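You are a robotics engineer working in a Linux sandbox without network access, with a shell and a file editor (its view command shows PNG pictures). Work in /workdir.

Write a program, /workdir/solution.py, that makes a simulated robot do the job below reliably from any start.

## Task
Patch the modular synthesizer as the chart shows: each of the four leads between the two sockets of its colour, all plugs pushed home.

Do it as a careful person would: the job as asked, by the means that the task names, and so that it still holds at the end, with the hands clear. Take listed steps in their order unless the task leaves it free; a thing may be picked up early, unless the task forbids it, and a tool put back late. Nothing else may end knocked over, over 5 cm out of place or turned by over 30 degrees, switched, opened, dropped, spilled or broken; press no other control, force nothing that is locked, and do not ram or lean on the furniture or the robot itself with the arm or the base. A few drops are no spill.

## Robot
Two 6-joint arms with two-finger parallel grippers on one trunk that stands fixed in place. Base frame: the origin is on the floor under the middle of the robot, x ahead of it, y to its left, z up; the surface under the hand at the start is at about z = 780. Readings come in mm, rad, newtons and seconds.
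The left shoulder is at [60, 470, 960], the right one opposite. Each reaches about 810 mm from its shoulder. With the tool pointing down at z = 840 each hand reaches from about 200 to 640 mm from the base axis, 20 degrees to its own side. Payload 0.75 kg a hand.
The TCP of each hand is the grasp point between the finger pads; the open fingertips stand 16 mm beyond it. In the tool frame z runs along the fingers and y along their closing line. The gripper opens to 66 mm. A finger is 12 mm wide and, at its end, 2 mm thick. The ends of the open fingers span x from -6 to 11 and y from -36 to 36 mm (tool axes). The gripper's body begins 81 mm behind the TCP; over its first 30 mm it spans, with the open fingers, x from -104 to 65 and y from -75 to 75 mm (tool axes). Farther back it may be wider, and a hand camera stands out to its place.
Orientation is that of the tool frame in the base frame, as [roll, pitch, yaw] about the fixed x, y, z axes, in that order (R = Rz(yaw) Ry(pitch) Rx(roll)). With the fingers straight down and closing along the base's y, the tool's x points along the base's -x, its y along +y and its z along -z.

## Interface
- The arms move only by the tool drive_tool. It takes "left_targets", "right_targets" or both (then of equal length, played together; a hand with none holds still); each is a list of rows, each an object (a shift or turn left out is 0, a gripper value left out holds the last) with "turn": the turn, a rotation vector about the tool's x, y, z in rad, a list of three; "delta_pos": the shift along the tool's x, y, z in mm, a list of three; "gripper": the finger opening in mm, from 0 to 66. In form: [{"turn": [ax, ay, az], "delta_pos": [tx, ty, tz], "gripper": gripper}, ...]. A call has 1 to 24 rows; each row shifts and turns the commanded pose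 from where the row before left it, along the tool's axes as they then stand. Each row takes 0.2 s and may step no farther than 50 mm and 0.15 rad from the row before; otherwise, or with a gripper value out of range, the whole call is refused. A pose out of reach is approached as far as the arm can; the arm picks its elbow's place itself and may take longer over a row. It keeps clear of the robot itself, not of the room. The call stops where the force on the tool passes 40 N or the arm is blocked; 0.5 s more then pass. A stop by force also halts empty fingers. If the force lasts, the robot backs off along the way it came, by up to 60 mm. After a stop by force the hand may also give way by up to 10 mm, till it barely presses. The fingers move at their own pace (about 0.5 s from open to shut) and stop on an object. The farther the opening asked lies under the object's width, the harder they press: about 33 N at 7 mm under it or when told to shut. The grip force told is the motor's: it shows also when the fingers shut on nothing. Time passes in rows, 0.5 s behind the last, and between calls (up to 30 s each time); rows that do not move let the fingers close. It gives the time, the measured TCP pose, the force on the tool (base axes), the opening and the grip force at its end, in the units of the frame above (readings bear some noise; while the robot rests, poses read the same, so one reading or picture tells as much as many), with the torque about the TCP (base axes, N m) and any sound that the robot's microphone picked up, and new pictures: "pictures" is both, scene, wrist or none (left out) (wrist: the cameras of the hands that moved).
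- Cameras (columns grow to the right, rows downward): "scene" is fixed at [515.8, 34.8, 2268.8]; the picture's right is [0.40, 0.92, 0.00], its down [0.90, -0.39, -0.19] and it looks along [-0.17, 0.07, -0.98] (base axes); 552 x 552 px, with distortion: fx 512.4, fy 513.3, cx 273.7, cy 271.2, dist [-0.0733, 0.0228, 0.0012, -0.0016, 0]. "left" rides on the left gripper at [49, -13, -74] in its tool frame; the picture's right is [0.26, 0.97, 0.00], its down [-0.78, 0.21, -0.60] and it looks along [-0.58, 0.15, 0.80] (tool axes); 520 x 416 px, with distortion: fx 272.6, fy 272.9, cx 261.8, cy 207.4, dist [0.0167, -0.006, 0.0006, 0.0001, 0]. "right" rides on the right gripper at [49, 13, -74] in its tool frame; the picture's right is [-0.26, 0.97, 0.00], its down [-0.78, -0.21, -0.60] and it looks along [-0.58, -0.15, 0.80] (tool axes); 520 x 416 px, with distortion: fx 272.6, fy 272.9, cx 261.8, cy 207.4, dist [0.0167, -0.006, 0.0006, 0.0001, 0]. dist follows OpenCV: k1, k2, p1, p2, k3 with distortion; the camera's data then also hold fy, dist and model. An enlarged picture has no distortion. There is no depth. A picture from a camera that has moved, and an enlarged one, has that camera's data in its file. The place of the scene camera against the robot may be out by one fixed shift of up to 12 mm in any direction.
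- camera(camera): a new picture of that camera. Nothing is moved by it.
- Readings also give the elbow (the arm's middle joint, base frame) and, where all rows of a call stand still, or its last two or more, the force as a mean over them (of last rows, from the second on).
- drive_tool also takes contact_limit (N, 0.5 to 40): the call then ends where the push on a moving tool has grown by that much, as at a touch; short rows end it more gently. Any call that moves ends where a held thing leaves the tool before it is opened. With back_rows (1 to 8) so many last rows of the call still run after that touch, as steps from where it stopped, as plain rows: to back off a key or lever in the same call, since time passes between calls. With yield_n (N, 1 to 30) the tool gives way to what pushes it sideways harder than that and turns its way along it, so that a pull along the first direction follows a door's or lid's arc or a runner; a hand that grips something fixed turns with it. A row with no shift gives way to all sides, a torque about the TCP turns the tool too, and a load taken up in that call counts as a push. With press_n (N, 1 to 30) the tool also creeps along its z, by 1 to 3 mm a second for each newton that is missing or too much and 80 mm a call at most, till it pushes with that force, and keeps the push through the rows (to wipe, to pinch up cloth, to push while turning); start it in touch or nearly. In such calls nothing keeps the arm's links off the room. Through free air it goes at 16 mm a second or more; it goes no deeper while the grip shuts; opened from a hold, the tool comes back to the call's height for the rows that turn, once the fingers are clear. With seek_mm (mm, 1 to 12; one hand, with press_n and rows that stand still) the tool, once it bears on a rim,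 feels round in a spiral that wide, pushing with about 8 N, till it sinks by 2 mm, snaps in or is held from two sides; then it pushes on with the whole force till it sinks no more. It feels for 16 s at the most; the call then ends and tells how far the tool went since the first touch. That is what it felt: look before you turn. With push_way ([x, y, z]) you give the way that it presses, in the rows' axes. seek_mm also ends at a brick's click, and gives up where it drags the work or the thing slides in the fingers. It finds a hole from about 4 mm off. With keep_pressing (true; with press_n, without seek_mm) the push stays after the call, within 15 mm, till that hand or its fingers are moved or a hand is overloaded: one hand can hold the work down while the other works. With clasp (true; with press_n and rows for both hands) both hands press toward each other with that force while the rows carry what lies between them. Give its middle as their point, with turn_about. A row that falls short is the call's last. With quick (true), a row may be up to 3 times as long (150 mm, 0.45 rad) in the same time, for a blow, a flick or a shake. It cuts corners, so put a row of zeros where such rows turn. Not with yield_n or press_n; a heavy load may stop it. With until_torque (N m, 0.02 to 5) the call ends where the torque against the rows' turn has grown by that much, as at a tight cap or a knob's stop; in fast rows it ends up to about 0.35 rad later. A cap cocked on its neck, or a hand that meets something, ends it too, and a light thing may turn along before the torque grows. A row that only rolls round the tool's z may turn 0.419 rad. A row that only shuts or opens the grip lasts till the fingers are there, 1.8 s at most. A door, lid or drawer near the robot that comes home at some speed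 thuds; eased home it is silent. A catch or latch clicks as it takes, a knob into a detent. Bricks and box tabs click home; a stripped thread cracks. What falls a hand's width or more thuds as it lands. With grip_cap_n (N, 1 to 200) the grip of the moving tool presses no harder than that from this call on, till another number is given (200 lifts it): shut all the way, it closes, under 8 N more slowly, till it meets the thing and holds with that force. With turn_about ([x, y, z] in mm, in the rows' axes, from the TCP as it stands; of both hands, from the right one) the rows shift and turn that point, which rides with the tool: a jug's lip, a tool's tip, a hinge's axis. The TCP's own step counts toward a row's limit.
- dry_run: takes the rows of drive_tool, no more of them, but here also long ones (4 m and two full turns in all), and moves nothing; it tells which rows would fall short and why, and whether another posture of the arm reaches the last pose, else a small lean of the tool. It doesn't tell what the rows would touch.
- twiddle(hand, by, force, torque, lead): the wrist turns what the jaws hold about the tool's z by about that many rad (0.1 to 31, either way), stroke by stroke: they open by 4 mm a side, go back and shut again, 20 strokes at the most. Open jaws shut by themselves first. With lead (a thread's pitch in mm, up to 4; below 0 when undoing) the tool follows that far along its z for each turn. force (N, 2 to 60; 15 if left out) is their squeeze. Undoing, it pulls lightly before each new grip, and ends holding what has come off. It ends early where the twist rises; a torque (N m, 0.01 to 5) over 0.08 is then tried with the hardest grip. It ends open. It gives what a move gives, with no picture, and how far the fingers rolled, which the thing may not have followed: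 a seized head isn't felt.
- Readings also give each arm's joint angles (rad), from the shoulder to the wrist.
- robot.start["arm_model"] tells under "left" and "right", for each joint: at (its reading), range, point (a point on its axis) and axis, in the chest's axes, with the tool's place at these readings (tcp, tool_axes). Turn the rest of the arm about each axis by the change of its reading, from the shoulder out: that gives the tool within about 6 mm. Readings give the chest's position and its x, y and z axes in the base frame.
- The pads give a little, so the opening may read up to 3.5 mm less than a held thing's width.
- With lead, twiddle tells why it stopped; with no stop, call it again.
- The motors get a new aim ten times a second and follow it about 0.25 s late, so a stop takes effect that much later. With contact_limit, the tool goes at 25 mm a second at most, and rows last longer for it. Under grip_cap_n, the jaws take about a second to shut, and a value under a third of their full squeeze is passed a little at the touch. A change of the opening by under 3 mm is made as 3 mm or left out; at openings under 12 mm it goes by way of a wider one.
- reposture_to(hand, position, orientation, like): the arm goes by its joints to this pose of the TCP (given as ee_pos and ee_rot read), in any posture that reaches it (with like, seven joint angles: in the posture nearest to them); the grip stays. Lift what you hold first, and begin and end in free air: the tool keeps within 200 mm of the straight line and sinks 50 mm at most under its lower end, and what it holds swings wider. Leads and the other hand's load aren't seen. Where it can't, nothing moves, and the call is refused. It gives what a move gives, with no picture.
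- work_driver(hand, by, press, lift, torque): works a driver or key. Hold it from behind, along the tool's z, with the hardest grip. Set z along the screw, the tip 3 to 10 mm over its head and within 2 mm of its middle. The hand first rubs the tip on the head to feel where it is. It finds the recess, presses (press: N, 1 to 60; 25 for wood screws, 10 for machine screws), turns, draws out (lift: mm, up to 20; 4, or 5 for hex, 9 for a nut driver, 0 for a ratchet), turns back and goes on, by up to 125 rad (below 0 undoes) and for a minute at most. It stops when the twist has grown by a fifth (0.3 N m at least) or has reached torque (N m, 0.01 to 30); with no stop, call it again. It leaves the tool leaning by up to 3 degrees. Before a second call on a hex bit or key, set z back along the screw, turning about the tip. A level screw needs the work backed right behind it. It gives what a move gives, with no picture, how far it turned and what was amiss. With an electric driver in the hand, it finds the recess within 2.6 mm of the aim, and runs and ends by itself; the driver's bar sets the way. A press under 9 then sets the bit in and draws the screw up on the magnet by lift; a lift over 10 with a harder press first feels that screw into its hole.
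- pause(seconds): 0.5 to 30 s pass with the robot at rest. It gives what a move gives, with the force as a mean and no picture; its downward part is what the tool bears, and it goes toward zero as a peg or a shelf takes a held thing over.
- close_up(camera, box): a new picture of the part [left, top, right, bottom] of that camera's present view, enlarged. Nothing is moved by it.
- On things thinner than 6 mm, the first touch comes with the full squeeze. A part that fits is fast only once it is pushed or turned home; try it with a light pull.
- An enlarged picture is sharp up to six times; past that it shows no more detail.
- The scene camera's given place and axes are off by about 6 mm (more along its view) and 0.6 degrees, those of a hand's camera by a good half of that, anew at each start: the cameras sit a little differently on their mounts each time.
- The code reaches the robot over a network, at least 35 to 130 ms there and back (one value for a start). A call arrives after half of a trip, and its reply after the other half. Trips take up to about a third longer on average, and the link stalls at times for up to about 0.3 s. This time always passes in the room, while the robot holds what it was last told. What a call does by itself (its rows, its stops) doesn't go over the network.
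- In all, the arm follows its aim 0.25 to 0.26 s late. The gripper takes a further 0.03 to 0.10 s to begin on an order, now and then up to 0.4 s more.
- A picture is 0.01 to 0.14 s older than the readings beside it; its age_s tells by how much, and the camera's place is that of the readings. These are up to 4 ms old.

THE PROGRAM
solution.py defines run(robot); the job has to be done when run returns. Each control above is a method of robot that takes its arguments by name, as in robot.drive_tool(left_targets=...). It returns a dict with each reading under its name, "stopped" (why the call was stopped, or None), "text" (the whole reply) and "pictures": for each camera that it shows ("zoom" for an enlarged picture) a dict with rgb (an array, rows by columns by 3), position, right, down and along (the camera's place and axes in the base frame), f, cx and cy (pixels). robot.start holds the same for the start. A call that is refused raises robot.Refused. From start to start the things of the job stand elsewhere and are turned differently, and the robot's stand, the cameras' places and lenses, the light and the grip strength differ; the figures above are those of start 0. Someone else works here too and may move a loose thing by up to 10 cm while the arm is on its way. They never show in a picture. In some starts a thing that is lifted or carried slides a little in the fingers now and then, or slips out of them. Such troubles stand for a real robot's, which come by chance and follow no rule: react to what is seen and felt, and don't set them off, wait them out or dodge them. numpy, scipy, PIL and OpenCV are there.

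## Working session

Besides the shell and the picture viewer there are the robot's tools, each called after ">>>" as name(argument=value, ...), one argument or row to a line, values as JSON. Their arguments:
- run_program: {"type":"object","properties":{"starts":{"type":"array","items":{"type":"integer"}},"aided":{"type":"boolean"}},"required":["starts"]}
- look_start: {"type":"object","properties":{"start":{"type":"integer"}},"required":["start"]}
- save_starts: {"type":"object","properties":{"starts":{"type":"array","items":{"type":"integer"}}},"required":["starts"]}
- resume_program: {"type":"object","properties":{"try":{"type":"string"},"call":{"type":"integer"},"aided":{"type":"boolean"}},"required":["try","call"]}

Start 0 reads:
clock: 0.0
left_ee_pos: [313.4, 165.5, 1061.0]
left_ee_rot: [3.124, -0.014, 3.138]
left_force: [0.0, -0.1, -1.3]
left_torque: [0.0, 0.0, -0.03]
left_opening: 66.0
left_gripper_force: 0.1
left_joint angles: [0.876, 0.14, 0.0, 1.391, 0.0, 1.634, 0.873]
left_elbow: [124.0, 392.8, 1249.0]
right_ee_pos: [334.3, -112.3, 1009.0]
right_ee_rot: [-3.125, -0.014, -3.135]
right_force: [0.1, 0.1, -0.1]
right_torque: [0.0, -0.01, -0.02]
right_opening: 66.0
right_gripper_force: 0.1
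right_joint angles: [0.916, 0.335, 0.0, 1.285, 0.002, 1.541, 0.908]
right_elbow: [154.0, -347.0, 1223.8]
chest position: [0.0, 0.0, 960.2]
chest axes: [[1.0, 0.0, 0.0], [0.0, 1.0, 0.0], [0.0, 0.0, 1.0]]
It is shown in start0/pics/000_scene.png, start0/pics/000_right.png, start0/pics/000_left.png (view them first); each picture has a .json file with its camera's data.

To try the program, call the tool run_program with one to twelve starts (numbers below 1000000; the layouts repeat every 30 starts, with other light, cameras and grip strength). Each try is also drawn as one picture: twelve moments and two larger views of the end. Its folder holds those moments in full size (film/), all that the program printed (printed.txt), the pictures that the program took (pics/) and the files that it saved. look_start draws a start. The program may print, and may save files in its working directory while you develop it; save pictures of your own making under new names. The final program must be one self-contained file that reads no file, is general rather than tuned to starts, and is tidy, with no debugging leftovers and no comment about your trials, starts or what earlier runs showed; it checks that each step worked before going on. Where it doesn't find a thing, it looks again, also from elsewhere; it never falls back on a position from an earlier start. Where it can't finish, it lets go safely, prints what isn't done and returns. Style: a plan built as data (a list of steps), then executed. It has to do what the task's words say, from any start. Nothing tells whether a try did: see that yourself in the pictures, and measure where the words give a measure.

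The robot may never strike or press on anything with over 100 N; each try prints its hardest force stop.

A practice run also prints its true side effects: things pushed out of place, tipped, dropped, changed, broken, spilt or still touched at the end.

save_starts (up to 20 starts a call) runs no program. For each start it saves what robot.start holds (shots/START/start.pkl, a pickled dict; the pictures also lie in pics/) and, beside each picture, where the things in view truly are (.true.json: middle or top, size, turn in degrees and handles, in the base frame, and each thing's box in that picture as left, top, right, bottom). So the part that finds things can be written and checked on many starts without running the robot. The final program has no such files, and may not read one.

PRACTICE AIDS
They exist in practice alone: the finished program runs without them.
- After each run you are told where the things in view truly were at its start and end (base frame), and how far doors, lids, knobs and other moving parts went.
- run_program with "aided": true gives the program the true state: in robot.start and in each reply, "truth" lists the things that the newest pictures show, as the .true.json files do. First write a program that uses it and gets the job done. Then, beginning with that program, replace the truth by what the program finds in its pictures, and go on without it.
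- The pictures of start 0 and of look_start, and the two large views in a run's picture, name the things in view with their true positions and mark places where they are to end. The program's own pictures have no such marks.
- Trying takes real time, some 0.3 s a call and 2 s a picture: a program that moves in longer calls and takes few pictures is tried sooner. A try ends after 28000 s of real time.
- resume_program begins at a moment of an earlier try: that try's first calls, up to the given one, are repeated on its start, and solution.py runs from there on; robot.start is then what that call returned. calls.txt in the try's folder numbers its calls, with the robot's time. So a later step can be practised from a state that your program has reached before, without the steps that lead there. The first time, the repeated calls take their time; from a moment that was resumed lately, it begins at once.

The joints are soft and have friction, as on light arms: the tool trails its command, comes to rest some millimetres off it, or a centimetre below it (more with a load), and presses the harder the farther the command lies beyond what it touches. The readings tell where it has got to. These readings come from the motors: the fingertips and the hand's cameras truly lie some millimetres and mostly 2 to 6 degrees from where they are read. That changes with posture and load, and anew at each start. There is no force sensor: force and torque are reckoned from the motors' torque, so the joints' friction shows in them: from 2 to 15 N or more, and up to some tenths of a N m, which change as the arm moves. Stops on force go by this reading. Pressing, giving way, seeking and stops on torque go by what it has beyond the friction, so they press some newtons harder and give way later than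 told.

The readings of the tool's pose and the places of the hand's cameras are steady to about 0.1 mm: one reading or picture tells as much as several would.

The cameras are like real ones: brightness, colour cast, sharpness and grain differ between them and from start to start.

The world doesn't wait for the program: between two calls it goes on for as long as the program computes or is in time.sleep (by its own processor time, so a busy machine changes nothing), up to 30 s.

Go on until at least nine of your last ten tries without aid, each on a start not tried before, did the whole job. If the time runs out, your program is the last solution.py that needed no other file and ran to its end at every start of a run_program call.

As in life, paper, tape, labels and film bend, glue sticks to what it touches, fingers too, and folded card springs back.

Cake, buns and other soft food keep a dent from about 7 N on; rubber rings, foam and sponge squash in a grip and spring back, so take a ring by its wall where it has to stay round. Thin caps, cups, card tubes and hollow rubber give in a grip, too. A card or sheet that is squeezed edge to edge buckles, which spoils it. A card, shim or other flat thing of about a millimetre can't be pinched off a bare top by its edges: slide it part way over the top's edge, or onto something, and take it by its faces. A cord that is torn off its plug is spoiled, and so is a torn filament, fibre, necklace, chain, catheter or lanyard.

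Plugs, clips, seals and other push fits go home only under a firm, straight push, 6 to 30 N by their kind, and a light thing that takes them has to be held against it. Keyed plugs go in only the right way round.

```bash
cd /workdir; ls -laR . | head -50; cat start0/pics/*.json; nproc; free -g; python3 -c "import cv2, scipy, numpy; print(cv2.__version__, scipy.__version__, numpy.__version__)"
```

```text
.:
total 16
drwxr-xr-x  4 agent agent 4096 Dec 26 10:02 .
drwxr-xr-x 22 root  root  4096 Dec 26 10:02 ..
drwxr-xr-x  2 agent agent 4096 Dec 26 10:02 pics
drwxr-xr-x  3 agent agent 4096 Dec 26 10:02 start0

./pics:
total 8
drwxr-xr-x 2 agent agent 4096 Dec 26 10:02 .
drwxr-xr-x 4 agent agent 4096 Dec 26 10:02 ..

./start0:
total 12
drwxr-xr-x 3 agent agent 4096 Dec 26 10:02 .
drwxr-xr-x 4 agent agent 4096 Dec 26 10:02 ..
drwxr-xr-x 2 agent agent 4096 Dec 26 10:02 pics

./start0/pics:
total 1176
drwxr-xr-x 2 agent agent   4096 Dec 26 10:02 .
drwxr-xr-x 3 agent agent   4096 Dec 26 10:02 ..
-rw-r--r-- 1 agent agent    271 Jan  1  1970 000_left.json
-rw-r--r-- 1 agent agent 308899 Jan  1  1970 000_left.png
-rw-r--r-- 1 agent agent    272 Jan  1  1970 000_right.json
-rw-r--r-- 1 agent agent 317533 Jan  1  1970 000_right.png
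-rw-r--r-- 1 agent agent    270 Jan  1  1970 000_scene.json
-rw-r--r-- 1 agent agent 552861 Jan  1  1970 000_scene.png
{"position": [265.8, 151.2, 1135.8], "right": [-0.2537, 0.9671, 0.0195], "down": [0.7847, 0.194, 0.5887], "along": [0.5656, 0.1647, -0.808], "f": 272.6, "cx": 261.8, "cy": 207.4, "fy": 272.9, "dist": [0.0167, -0.006, 0.0006, 0.0001, 0], "model": "radial", "age_s": 0.047}{"position": [286.9, -98.4, 1085.1], "right": [0.248, 0.9686, -0.0184], "down": [0.7858, -0.19, 0.5886], "along": [0.5666, -0.1605, -0.8083], "f": 272.6, "cx": 261.8, "cy": 207.4, "fy": 272.9, "dist": [0.0167, -0.006, 0.0006, 0.0001, 0], "model": "radial", "age_s": 0.048}{"position": [515.8, 34.8, 2268.8], "right": [0.4014, 0.9159, 0.0], "down": [0.9, -0.3944, -0.1855], "along": [-0.1699, 0.0744, -0.9827], "f": 512.4, "cx": 273.7, "cy": 271.2, "fy": 513.3, "dist": [-0.0733, 0.0228, 0.0012, -0.0016, 0], "model": "radial", "age_s": 0.021}2
               total        used        free      shared  buff/cache   available
Mem:               3           0           3           0           0           3
Swap:              0           0           0
4.12.0 1.16.1 2.3.5
```

View /workdir/start0/pics/000_scene.png

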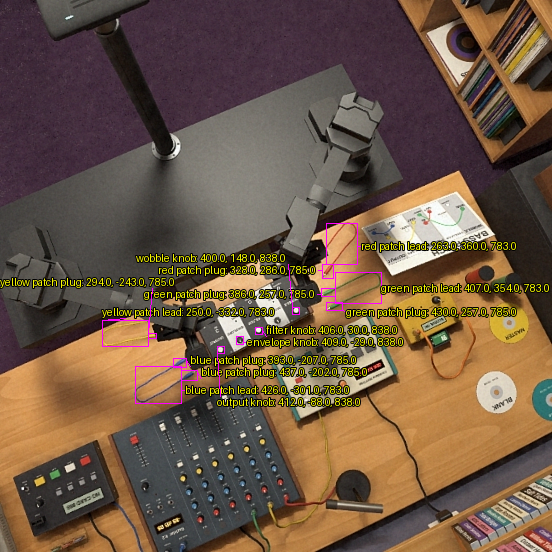

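View /workdir/start0/pics/000_right.png

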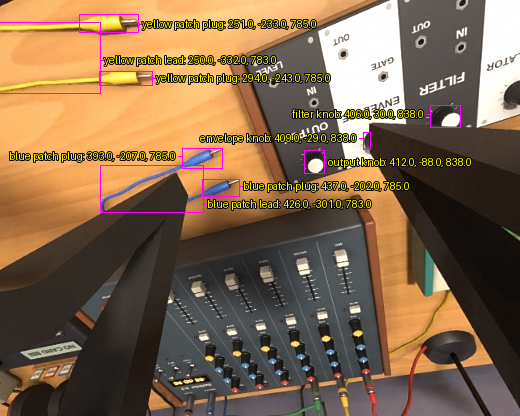

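View /workdir/start0/pics/000_left.png

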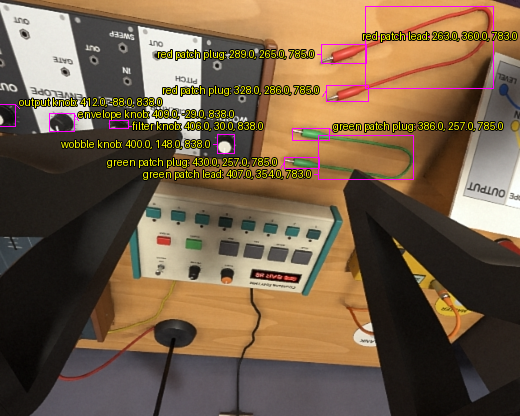

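>>> save_starts(
  starts=[0,1,2,3,4,5,6,7,8,9,10,11,12,13,14,15,16,17,18,19],
)

```text
shots/0: start.pkl, pics/000_scene.true.json, pics/000_right.true.json, pics/000_left.true.json
shots/1: start.pkl, pics/000_scene.true.json, pics/000_right.true.json, pics/000_left.true.json
shots/2: start.pkl, pics/000_scene.true.json, pics/000_right.true.json, pics/000_left.true.json
shots/3: start.pkl, pics/000_scene.true.json, pics/000_right.true.json, pics/000_left.true.json
shots/4: start.pkl, pics/000_scene.true.json, pics/000_right.true.json, pics/000_left.true.json
shots/5: start.pkl, pics/000_scene.true.json, pics/000_right.true.json, pics/000_left.true.json
shots/6: start.pkl, pics/000_scene.true.json, pics/000_right.true.json, pics/000_left.true.json
shots/7: start.pkl, pics/000_scene.true.json, pics/000_right.true.json, pics/000_left.true.json
shots/8: start.pkl, pics/000_scene.true.json, pics/000_right.true.json, pics/000_left.true.json
shots/9: start.pkl, pics/000_scene.true.json, pics/000_right.true.json, pics/000_left.true.json
shots/10: start.pkl, pics/000_scene.true.json, pics/000_right.true.json, pics/000_left.true.json
shots/11: start.pkl, pics/000_scene.true.json, pics/000_right.true.json, pics/000_left.true.json
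shots/12: start.pkl, pics/000_scene.true.json, pics/000_right.true.json, pics/000_left.true.json
shots/13: start.pkl, pics/000_scene.true.json, pics/000_right.true.json, pics/000_left.true.json
shots/14: start.pkl, pics/000_scene.true.json, pics/000_right.true.json, pics/000_left.true.json
shots/15: start.pkl, pics/000_scene.true.json, pics/000_right.true.json, pics/000_left.true.json
shots/16: start.pkl, pics/000_scene.true.json, pics/000_right.true.json, pics/000_left.true.json
shots/17: start.pkl, pics/000_scene.true.json, pics/000_right.true.json, pics/000_left.true.json
shots/18: start.pkl, pics/000_scene.true.json, pics/000_right.true.json, pics/000_left.true.json
shots/19: start.pkl, pics/000_scene.true.json, pics/000_right.true.json, pics/000_left.true.json
```

>>> look_start(
  start=1,
)

```text
clock: 0.0
left_ee_pos: [304.6, 180.8, 1080.8]
left_ee_rot: [3.126, -0.012, 3.14]
left_force: [-0.3, 0.2, 0.4]
left_torque: [-0.01, 0.0, 0.01]
left_opening: 66.0
left_gripper_force: 0.1
left_joint angles: [0.869, 0.082, 0.0, 1.401, 0.0, 1.679, 0.866]
left_elbow: [114.2, 406.0, 1253.9]
right_ee_pos: [285.0, -42.2, 1064.6]
right_ee_rot: [-3.121, -0.012, -3.135]
right_force: [0.4, 0.3, -0.3]
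right_torque: [0.03, -0.01, 0.04]
right_opening: 66.0
right_gripper_force: 0.1
right_joint angles: [1.087, 0.503, 0.0, 0.831, 0.002, 1.831, 1.079]
right_elbow: [152.1, -296.1, 1194.1]
chest position: [0.0, 0.0, 960.2]
chest axes: [[1.0, 0.0, 0.0], [0.0, 1.0, 0.0], [0.0, 0.0, 1.0]]
pictures: runs/002_start1/pics/000_scene.png, runs/002_start1/pics/000_right.png, runs/002_start1/pics/000_left.png
```

```bash
cd /workdir; ls shots/0 shots/0/pics; cat shots/0/pics/000_scene.true.json; echo; python3 -c "
import pickle,pprint
d=pickle.load(open('shots/0/start.pkl','rb'))
for k,v in d.items():
    if k=='pictures':
        for c,p in v.items(): print(c,{a:(b if a!='rgb' else b.shape) for a,b in p.items()})
    else: print(k,repr(v))
"
```

```text
shots/0:
pics
start.pkl

shots/0/pics:
000_left.json
000_left.png
000_left.true.json
000_right.json
000_right.png
000_right.true.json
000_scene.json
000_scene.png
000_scene.true.json
{"time_s": 0.0, "things": [{"name": "red patch lead", "centre": [263.0, 360.0, 783.0], "corners": [[317.0, 306.0, 785.0], [254.0, 417.0, 782.0], [219.0, 402.0, 782.0], [278.0, 285.0, 785.0]], "top_z": 785.0, "box": [326, 223, 357, 264]}, {"name": "red patch plug", "centre": [289.0, 265.0, 785.0], "size": [10.0, 10.0, 51.0], "yaw": -131.0, "tilt": 90, "foot_top_z": [780.0, 790.0]}, {"name": "red patch plug", "centre": [328.0, 286.0, 785.0], "size": [10.0, 10.0, 51.0], "yaw": -134.0, "tilt": 90, "foot_top_z": [780.0, 790.0], "box": [322, 264, 333, 278]}, {"name": "green patch lead", "centre": [407.0, 354.0, 783.0], "corners": [[429.0, 281.0, 785.0], [424.0, 413.0, 782.0], [393.0, 413.0, 782.0], [385.0, 280.0, 785.0]], "top_z": 785.0, "box": [335, 272, 381, 303]}, {"name": "green patch plug", "centre": [386.0, 257.0, 785.0], "size": [10.0, 10.0, 51.0], "yaw":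 -163.0, "tilt": 90, "foot_top_z": [780.0, 790.0], "box": [321, 288, 335, 296]}, {"name": "green patch plug", "centre": [430.0, 257.0, 785.0], "size": [10.0, 10.0, 51.0], "yaw": -168.0, "tilt": 90, "foot_top_z": [780.0, 790.0], "box": [326, 302, 342, 310]}, {"name": "yellow patch lead", "centre": [250.0, -332.0, 783.0], "corners": [[288.0, -266.0, 785.0], [245.0, -256.0, 785.0], [224.0, -386.0, 782.0], [257.0, -390.0, 782.0]], "top_z": 785.0, "box": [102, 320, 148, 346]}, {"name": "yellow patch plug", "centre": [251.0, -233.0, 785.0], "size": [10.0, 10.0, 51.0], "yaw": 175.0, "tilt": 90, "foot_top_z": [780.0, 790.0]}, {"name": "yellow patch plug", "centre": [294.0, -243.0, 785.0], "size": [10.0, 10.0, 51.0], "yaw": -147.0, "tilt": 90, "foot_top_z": [780.0, 790.0], "box": [148, 333, 156, 338]}, {"name": "blue patch lead", "centre": [426.0, -301.0, 783.0], "corners": [[448.0, -360.0, 782.0], [440.0, -225.0, 785.0], [396.0, -231.0, 785.0], [416.0, -361.0, 782.0]], "top_z": 785.0, "box": [135, 366, 181, 403]}, {"name": "blue patch plug", "centre": [393.0, -207.0, 785.0], "size": [10.0, 10.0, 51.0], "yaw": -163.0, "tilt": 90, "foot_top_z": [780.0, 790.0], "box": [173, 358, 186, 367]}, {"name": "blue patch plug", "centre": [437.0, -202.0, 785.0], "size": [10.0, 10.0, 51.0], "yaw": -154.0, "tilt": 90, "foot_top_z": [780.0, 790.0], "box": [181, 370, 197, 380]}, {"name": "output knob", "centre": [412.0, -88.0, 838.0], "handles": [[412.0, -88.0, 839.0]], "moves": "turns", "axis": [0.0, 0.0, -1.0], "pivot": [412.0, -88.0, 830.0], "now": -0.0, "shut_open": [-135.0, 135.0], "box": [217, 346, 224, 353]}, {"name": "envelope knob", "centre": [409.0, -29.0, 838.0], "handles": [[409.0, -29.0, 839.0]], "moves": "turns", "axis": [0.0, 0.0, -1.0], "pivot": [409.0, -29.0, 830.0], "now": -0.0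, "shut_open": [-135.0, 135.0], "box": [236, 336, 243, 344]}, {"name": "filter knob", "centre": [406.0, 30.0, 838.0], "handles": [[406.0, 30.0, 839.0]], "moves": "turns", "axis": [0.0, 0.0, -1.0], "pivot": [406.0, 30.0, 830.0], "now": -0.0, "shut_open": [-135.0, 135.0], "box": [255, 327, 262, 334]}, {"name": "wobble knob", "centre": [400.0, 148.0, 838.0], "handles": [[400.0, 148.0, 839.0]], "moves": "turns", "axis": [0.0, 0.0, -1.0], "pivot": [400.0, 148.0, 830.0], "now": -0.0, "shut_open": [-135.0, 135.0], "box": [292, 307, 299, 314]}]}
stopped None
text 'clock: 0.0\nleft_ee_pos: [313.4, 165.5, 1061.0]\nleft_ee_rot: [3.124, -0.014, 3.138]\nleft_force: [0.0, -0.1, -1.3]\nleft_torque: [0.0, 0.0, -0.03]\nleft_opening: 66.0\nleft_gripper_force: 0.1\nleft_joint angles: [0.876, 0.14, 0.0, 1.391, 0.0, 1.634, 0.873]\nleft_elbow: [124.0, 392.8, 1249.0]\nright_ee_pos: [334.3, -112.3, 1009.0]\nright_ee_rot: [-3.125, -0.014, -3.135]\nright_force: [0.1, 0.1, -0.1]\nright_torque: [0.0, -0.01, -0.02]\nright_opening: 66.0\nright_gripper_force: 0.1\nright_joint angles: [0.916, 0.335, 0.0, 1.285, 0.002, 1.541, 0.908]\nright_elbow: [154.0, -347.0, 1223.8]\nchest position: [0.0, 0.0, 960.2]\nchest axes: [[1.0, 0.0, 0.0], [0.0, 1.0, 0.0], [0.0, 0.0, 1.0]]'
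clock 0.0
left_ee_pos [313.4, 165.5, 1061.0]
left_ee_rot [3.124, -0.014, 3.138]
left_force [0.0, -0.1, -1.3]
left_torque [0.0, 0.0, -0.03]
left_opening 66.0
left_gripper_force 0.1
left_joint angles [0.876, 0.14, 0.0, 1.391, 0.0, 1.634, 0.873]
left_elbow [124.0, 392.8, 1249.0]
right_ee_pos [334.3, -112.3, 1009.0]
right_ee_rot [-3.125, -0.014, -3.135]
right_force [0.1, 0.1, -0.1]
right_torque [0.0, -0.01, -0.02]
right_opening 66.0
right_gripper_force 0.1
right_joint angles [0.916, 0.335, 0.0, 1.285, 0.002, 1.541, 0.908]
right_elbow [154.0, -347.0, 1223.8]
chest position [0.0, 0.0, 960.2]
chest axes [[1.0, 0.0, 0.0], [0.0, 1.0, 0.0], [0.0, 0.0, 1.0]]
scene {'position': array([ 515.8,   34.8, 2268.8]), 'right': array([0.4014, 0.9159, 0.    ]), 'down': array([ 0.9   , -0.3944, -0.1855]), 'along': array([-0.1699,  0.0744, -0.9827]), 'f': 512.4, 'cx': 273.7, 'cy': 271.2, 'fy': 513.3, 'dist': array([-0.0733,  0.0228,  0.0012, -0.0016,  0.    ]), 'model': 'radial', 'age_s': 0.021, 'rgb': (552, 552, 3)}
right {'position': array([ 286.9,  -98.4, 1085.1]), 'right': array([ 0.248 ,  0.9686, -0.0184]), 'down': array([ 0.7858, -0.19  ,  0.5886]), 'along': array([ 0.5666, -0.1605, -0.8083]), 'f': 272.6, 'cx': 261.8, 'cy': 207.4, 'fy': 272.9, 'dist': array([ 0.0167, -0.006 ,  0.0006,  0.0001,  0.    ]), 'model': 'radial', 'age_s': 0.048, 'rgb': (416, 520, 3)}
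left {'position': array([ 265.8,  151.2, 1135.8]), 'right': array([-0.2537,  0.9671,  0.0195]), 'down': array([0.7847, 0.194 , 0.5887]), 'along': array([ 0.5656,  0.1647, -0.808 ]), 'f': 272.6, 'cx': 261.8, 'cy': 207.4, 'fy': 272.9, 'dist': array([ 0.0167, -0.006 ,  0.0006,  0.0001,  0.    ]), 'model': 'radial', 'age_s': 0.047, 'rgb': (416, 520, 3)}
arm_model {'left': {'at': [0.87668, 0.13998, 0.0, 1.39068, 0.00017, 1.6331, 0.87284], 'range': [[-3.05433, 3.05433], [-1.81514, 1.22173], [0.0, 0.0], [0.03491, 3.10669], [-3.05433, 3.05433], [-1.8326, 2.19911], [-3.05433, 3.05433]], 'point': [[60.0, 470.0, -48.0], [60.0, 470.0, 0.0], [60.0, 470.0, 0.0], [124.5, 392.5, 288.8], [252.3, 238.9, 296.8], [316.3, 162.1, 300.8], [314.8, 163.9, 196.1]], 'axis': [[0.0, 0.0, -1.0], [0.7686, 0.6397, 0.0], [0.0, 0.0, 0.0], [0.7686, 0.6397, 0.0], [-0.6392, 0.768, -0.0402], [0.7686, 0.6397, -0.0001], [0.0142, -0.0168, 0.9998]], 'slides': [False, False, False, False, False, False, False], 'tcp': [313.5, 165.5, 101.1], 'tool_axes': [[-0.9999, 0.0029, 0.0134], [0.0031, 0.9999, 0.0168], [-0.0134, 0.0168, -0.9998]]}, 'right': {'at': [0.9163, 0.33563, 0.0, 1.28456, 0.00192, 1.54182, 0.90809], 'range': [[-3.05433, 3.05433], [-1.81514, 1.22173], [0.0, 0.0], [0.03491, 3.10669], [-3.05433, 3.05433], [-1.8326, 2.19911], [-3.05433, 3.05433]], 'point': [[60.0, -470.0, -48.1], [60.0, -470.0, 0.0], [60.0, -470.0, 0.0], [154.4, -347.0, 263.7], [276.0, -188.6, 253.8], [336.8, -109.3, 248.8], [335.3, -110.9, 144.1]], 'axis': [[0.0, 0.0, 1.0], [-0.7933, 0.6088, 0.0], [0.0, 0.0, 0.0], [-0.7933, 0.6088, 0.0], [0.6081, 0.7923, -0.0494], [-0.7932, 0.6089, 0.0019], [-0.014, -0.0151, -0.9998]], 'slides': [False, False, False, False, False, False, False], 'tcp': [334.1, -112.3, 49.1], 'tool_axes': [[-0.9999, -0.0072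, 0.0133], [-0.0074, 0.9999, -0.015], [-0.0132, -0.0151, -0.9998]]}}
```

```bash
cd /workdir; mkdir -p w; python3 -c "
import cv2,numpy as np
for g in range(2):
    ims=[cv2.imread(f'shots/{i}/pics/000_scene.png') for i in range(g*6,g*6+6)]
    cv2.imwrite(f'w/m{g}.png',np.vstack([np.hstack(ims[:3]),np.hstack(ims[3:])]))
"
```

```text
(no output)
```

View /workdir/w/m0.png

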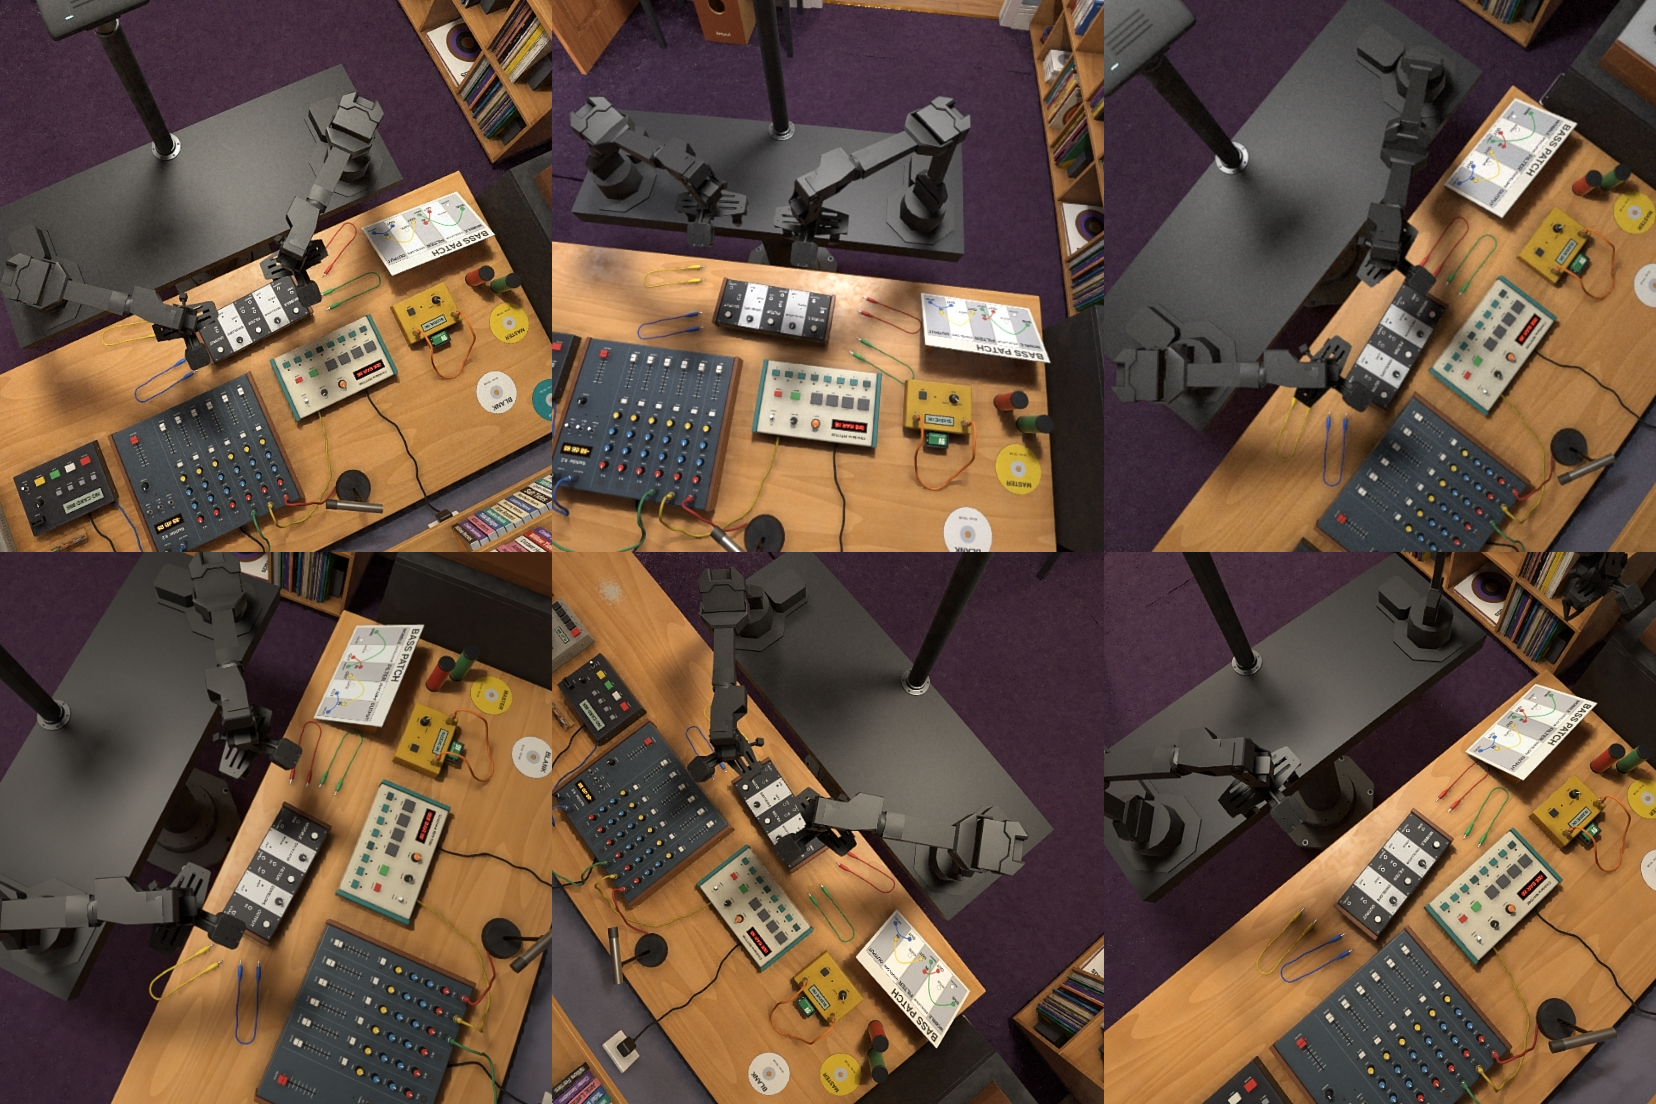

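View /workdir/w/m1.png

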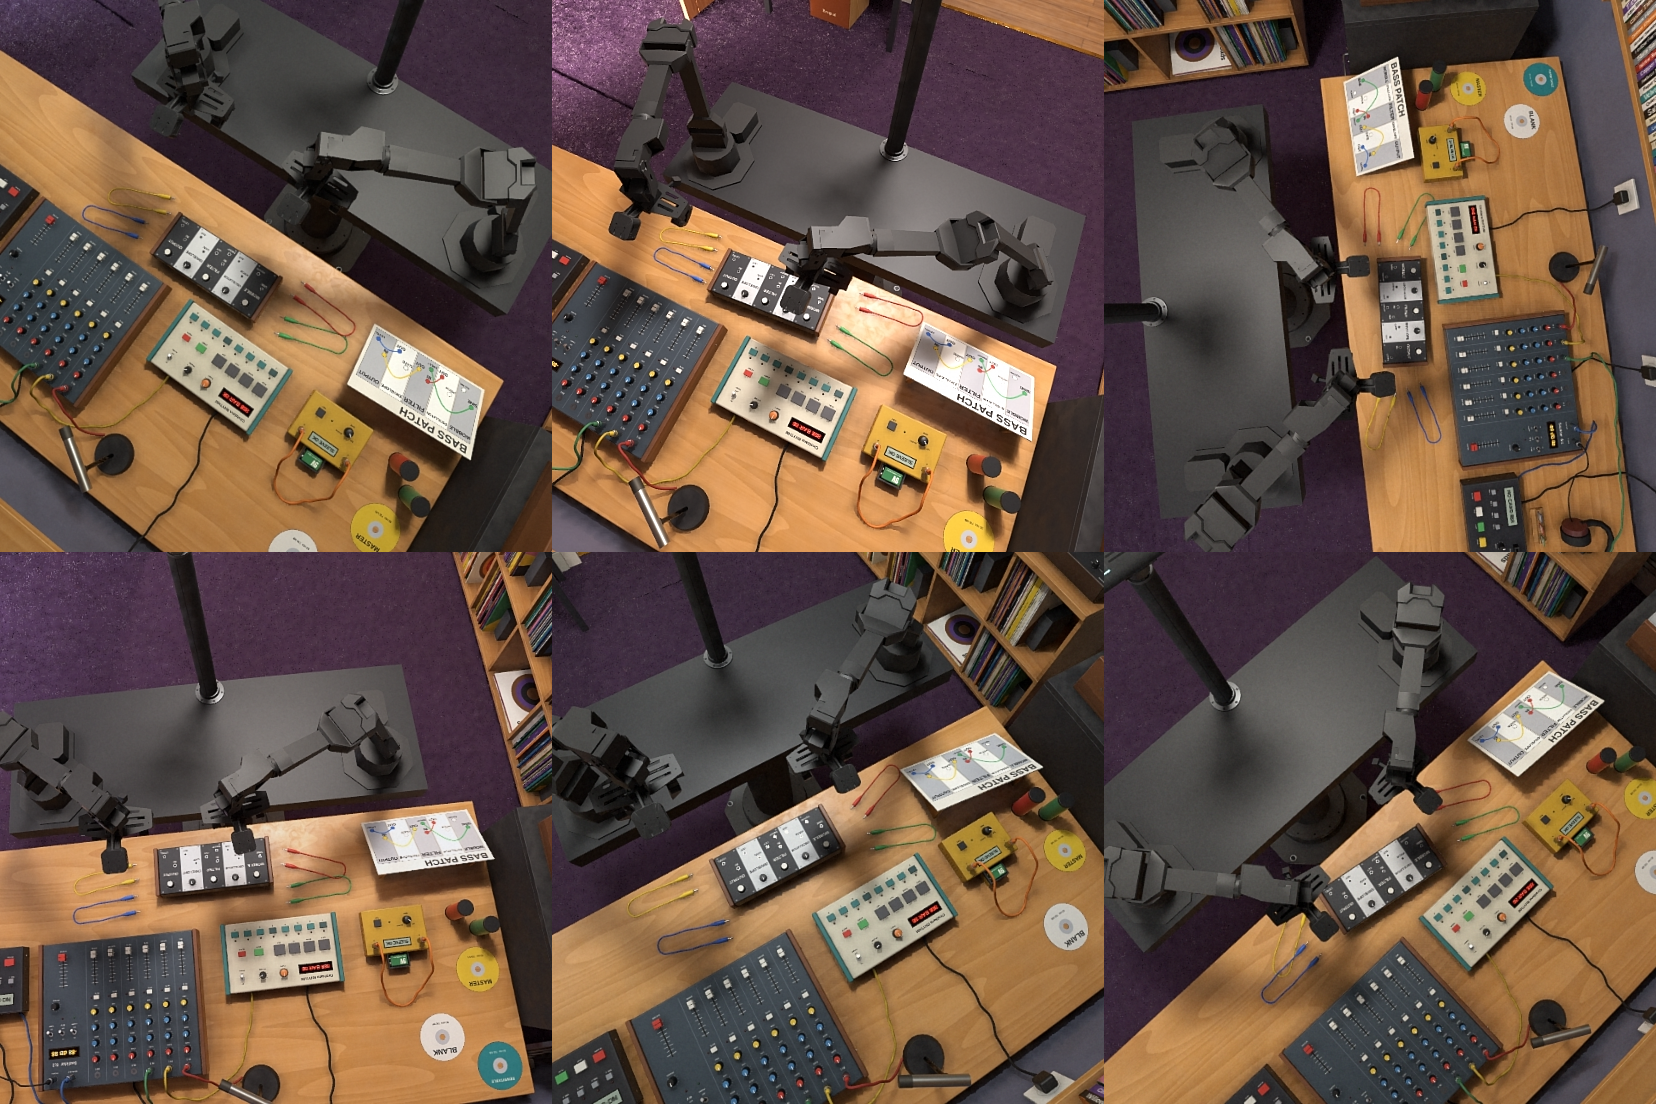

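```bash
cd /workdir; cat > solution.py <<'EOF'
import numpy as np, cv2, pickle
def proj(p, P):
    d=np.asarray(P,float)-p['position']
    z=d@p['along']
    return np.array([p['cx']+p['f']*(d@p['right'])/z, p['cy']+p['f']*(d@p['down'])/z])
def run(robot):
    s=robot.start
    print(s.get('truth'))
    sc=s['pictures']['scene']
    for name,P,h in (('chart',[330,560,830],75),('synth',[370,30,830],65),('l',[360,320,780],50)):
        c=proj(sc,P)
        box=[int(max(0,c[0]-h)),int(max(0,c[1]-h)),int(min(552,c[0]+h)),int(min(552,c[1]+h))]
        r=robot.close_up(camera='scene',box=box)
        z=r['pictures']['zoom']
        print({k:(v if k!='rgb' else v.shape) for k,v in z.items()})
        print(r['text'])
    r=robot.close_up(camera='left',box=[0,0,270,200])
    z=r['pictures']['zoom']
    print({k:(v if k!='rgb' else v.shape) for k,v in z.items()})
    r=robot.close_up(camera='left',box=[280,110,360,190])
    z=r['pictures']['zoom']
    print({k:(v if k!='rgb' else v.shape) for k,v in z.items()})
    print(r.keys())
EOF
```

```text
(no output)
```

>>> run_program(
  starts=[0],
  aided=true,
)

```text
start 0: the program ran to its end; ended at 0 s after 5 calls; force stops 0; side effects: none; picture: runs/003_start0/film.png
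truly, at the start (base frame, mm): red patch lead middle [263.0, 360.0, 783.0]; red patch plug middle [289.0, 265.0, 785.0], turned -131.0 degrees; red patch plug middle [328.0, 286.0, 785.0], turned -134.0 degrees; green patch lead middle [407.0, 354.0, 783.0]; green patch plug middle [386.0, 257.0, 785.0], turned -163.0 degrees; green patch plug middle [430.0, 257.0, 785.0], turned -168.0 degrees; yellow patch lead middle [250.0, -332.0, 783.0]; yellow patch plug middle [251.0, -233.0, 785.0], turned 175.0 degrees; yellow patch plug middle [294.0, -243.0, 785.0], turned -147.0 degrees; blue patch lead middle [426.0, -301.0, 783.0]; blue patch plug middle [393.0, -207.0, 785.0], turned -163.0 degrees; blue patch plug middle [437.0, -202.0, 785.0], turned -154.0 degrees; output knob middle [412.0, -88.0, 838.0], turned to -0.0 degrees (shut -135.0, open 135.0); envelope knob middle [409.0, -29.0, 838.0], turned to -0.0 degrees (shut -135.0, open 135.0); filter knob middle [406.0, 30.0, 838.0], turned to -0.0 degrees (shut -135.0, open 135.0); wobble knob middle [400.0, 148.0, 838.0], turned to -0.0 degrees (shut -135.0, open 135.0)
truly, at the end (base frame, mm): red patch lead middle [263.0, 360.0, 783.0]; red patch plug middle [289.0, 265.0, 785.0], turned -131.0 degrees; red patch plug middle [328.0, 286.0, 785.0], turned -134.0 degrees; green patch lead middle [407.0, 354.0, 783.0]; green patch plug middle [386.0, 257.0, 785.0], turned -163.0 degrees; green patch plug middle [430.0, 257.0, 785.0], turned -168.0 degrees; yellow patch lead middle [250.0, -332.0, 783.0]; yellow patch plug middle [251.0, -233.0, 785.0], turned 175.0 degrees; yellow patch plug middle [294.0, -243.0, 785.0], turned -147.0 degrees; blue patch lead middle [426.0, -301.0, 783.0]; blue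 patch plug middle [393.0, -207.0, 785.0], turned -163.0 degrees; blue patch plug middle [437.0, -202.0, 785.0], turned -154.0 degrees; output knob middle [412.0, -88.0, 838.0], turned to -0.0 degrees (shut -135.0, open 135.0); envelope knob middle [409.0, -29.0, 838.0], turned to -0.0 degrees (shut -135.0, open 135.0); filter knob middle [406.0, 30.0, 838.0], turned to -0.0 degrees (shut -135.0, open 135.0); wobble knob middle [400.0, 148.0, 838.0], turned to -0.0 degrees (shut -135.0, open 135.0)
truly, parts that move: output knob turns from -135 (shut) to 135 (open) degrees: -0 at the start, -0 to -0 on the way, -0 at the end; envelope knob turns from -135 (shut) to 135 (open) degrees: -0 at the start, -0 to -0 on the way, -0 at the end; filter knob turns from -135 (shut) to 135 (open) degrees: -0 at the start, -0 to -0 on the way, -0 at the end; wobble knob turns from -135 (shut) to 135 (open) degrees: -0 at the start, -0 to -0 on the way, -0 at the end
: 'blue patch plug', 'centre': [437.0, -202.0, 785.0], 'size': [10.0, 10.0, 51.0], 'yaw': -154.0, 'tilt': 90, 'foot_top_z': [780.0, 790.0]}, {'name': 'output knob', 'centre': [412.0, -88.0, 838.0], 'handles': [[412.0, -88.0, 839.0]], 'moves': 'turns', 'axis': [0.0, 0.0, -1.0], 'pivot': [412.0, -88.0, 830.0], 'now': -0.0, 'shut_open': [-135.0, 135.0]}, {'name': 'envelope knob', 'centre': [409.0, -29.0, 838.0], 'handles': [[409.0, -29.0, 839.0]], 'moves': 'turns', 'axis': [0.0, 0.0, -1.0], 'pivot': [409.0, -29.0, 830.0], 'now': -0.0, 'shut_open': [-135.0, 135.0]}, {'name': 'filter knob', 'centre': [406.0, 30.0, 838.0], 'handles': [[406.0, 30.0, 839.0]], 'moves': 'turns', 'axis': [0.0, 0.0, -1.0], 'pivot': [406.0, 30.0, 830.0], 'now': -0.0, 'shut_open': [-135.0, 135.0]}, {'name': 'wobble knob', 'centre': [400.0, 148.0,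 838.0], 'handles': [[400.0, 148.0, 839.0]], 'moves': 'turns', 'axis': [0.0, 0.0, -1.0], 'pivot': [400.0, 148.0, 830.0], 'now': -0.0, 'shut_open': [-135.0, 135.0]}]
{'position': array([ 515.8,   34.8, 2268.8]), 'right': array([0.4014, 0.9159, 0.    ]), 'down': array([ 0.9   , -0.3944, -0.1855]), 'along': array([-0.1699,  0.0744, -0.9827]), 'f': 1837.1, 'cx': -231.0, 'cy': 412.1, 'age_s': 0.037, 'rgb': (552, 552, 3)}
3.59 times; it has an f, cx and cy of its own
{'position': array([ 515.8,   34.8, 2268.8]), 'right': array([0.4014, 0.9159, 0.    ]), 'down': array([ 0.9   , -0.3944, -0.1855]), 'along': array([-0.1699,  0.0744, -0.9827]), 'f': 2167.3, 'cx': 372.3, 'cy': 69.0, 'age_s': 0.031, 'rgb': (552, 552, 3)}
4.23 times; it has an f, cx and cy of its own
{'position': array([ 515.8,   34.8, 2268.8]), 'right': array([0.4014, 0.9159, 0.    ]), 'down': array([ 0.9   , -0.3944, -0.1855]), 'along': array([-0.1699,  0.0744, -0.9827]), 'f': 2810.1, 'cx': -95.1, 'cy': 233.3, 'age_s': 0.026, 'rgb': (552, 552, 3)}
5.48 times; it has an f, cx and cy of its own
{'position': array([ 265.6,  151.4, 1135.9]), 'right': array([-0.2537,  0.967 ,  0.0215]), 'down': array([0.7855, 0.193 , 0.5879]), 'along': array([ 0.5644,  0.166 , -0.8086]), 'f': 530.0, 'cx': 503.9, 'cy': 406.1, 'age_s': 0.036, 'rgb': (417, 520, 3)}
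{'position': array([ 265.6,  151.5, 1135.9]), 'right': array([-0.2537,  0.967 ,  0.0216]), 'down': array([0.7856, 0.1929, 0.5879]), 'along': array([ 0.5643,  0.1661, -0.8086]), 'f': 1425.6, 'cx': -43.7, 'cy': 507.9, 'age_s': 0.029, 'rgb': (417, 520, 3)}
dict_keys(['stopped', 'text', '5.23 times; it has an f, cx and cy of its own', 'truth', 'pictures'])
```

```bash
cd /workdir; ls runs/003_start0 runs/003_start0/*/; cat runs/003_start0/calls.txt; python3 -c "
import cv2,numpy as np,glob
fs=sorted(glob.glob('runs/003_start0/pics/*zoom*.png'));print(fs)
ims=[cv2.imread(f) for f in fs]
ims=[cv2.copyMakeBorder(i,0,552-i.shape[0],0,552-i.shape[1],0) for i in ims]
ims.append(ims[0]*0)
cv2.imwrite('w/a.png',np.vstack([np.hstack(ims[:3]),np.hstack(ims[3:])]))
"
```

```text
runs/003_start0:
calls.txt
film
film.png
pics
printed.txt
solution.py

runs/003_start0/film/:
00_0s.png
01_0s.png
02_0s.png
03_0s.png
04_0s.png
05_0s.png
06_0s.png
07_0s.png
08_0s.png
09_0s.png
10_0s.png
11_0s.png

runs/003_start0/pics/:
000_left.json
000_left.png
000_right.json
000_right.png
000_scene.json
000_scene.png
001_zoom.json
001_zoom.png
002_zoom.json
002_zoom.png
003_zoom.json
003_zoom.png
004_zoom.json
004_zoom.png
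005_zoom.json
005_zoom.png
1 0.1 s close_up
2 0.1 s close_up
3 0.3 s close_up
4 0.4 s close_up
5 0.5 s close_up
['runs/003_start0/pics/001_zoom.png', 'runs/003_start0/pics/002_zoom.png', 'runs/003_start0/pics/003_zoom.png', 'runs/003_start0/pics/004_zoom.png', 'runs/003_start0/pics/005_zoom.png']
```

View /workdir/w/a.png

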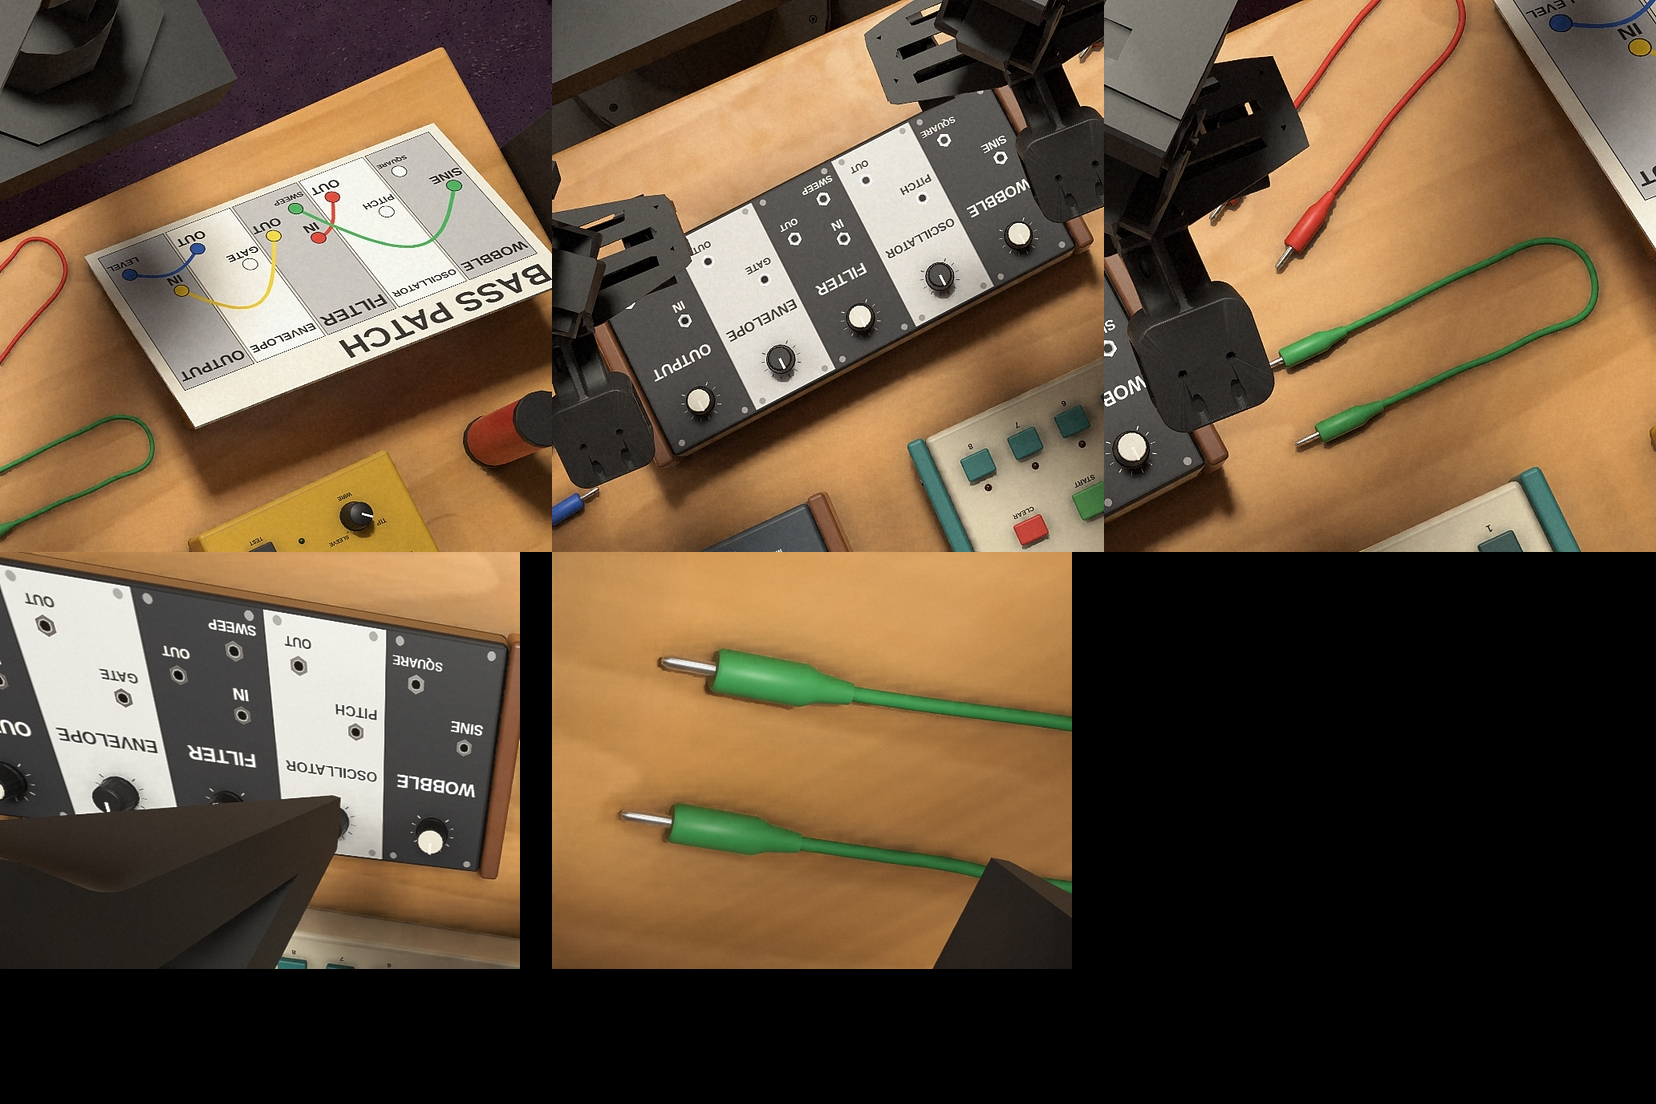

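View /workdir/runs/003_start0/film.png

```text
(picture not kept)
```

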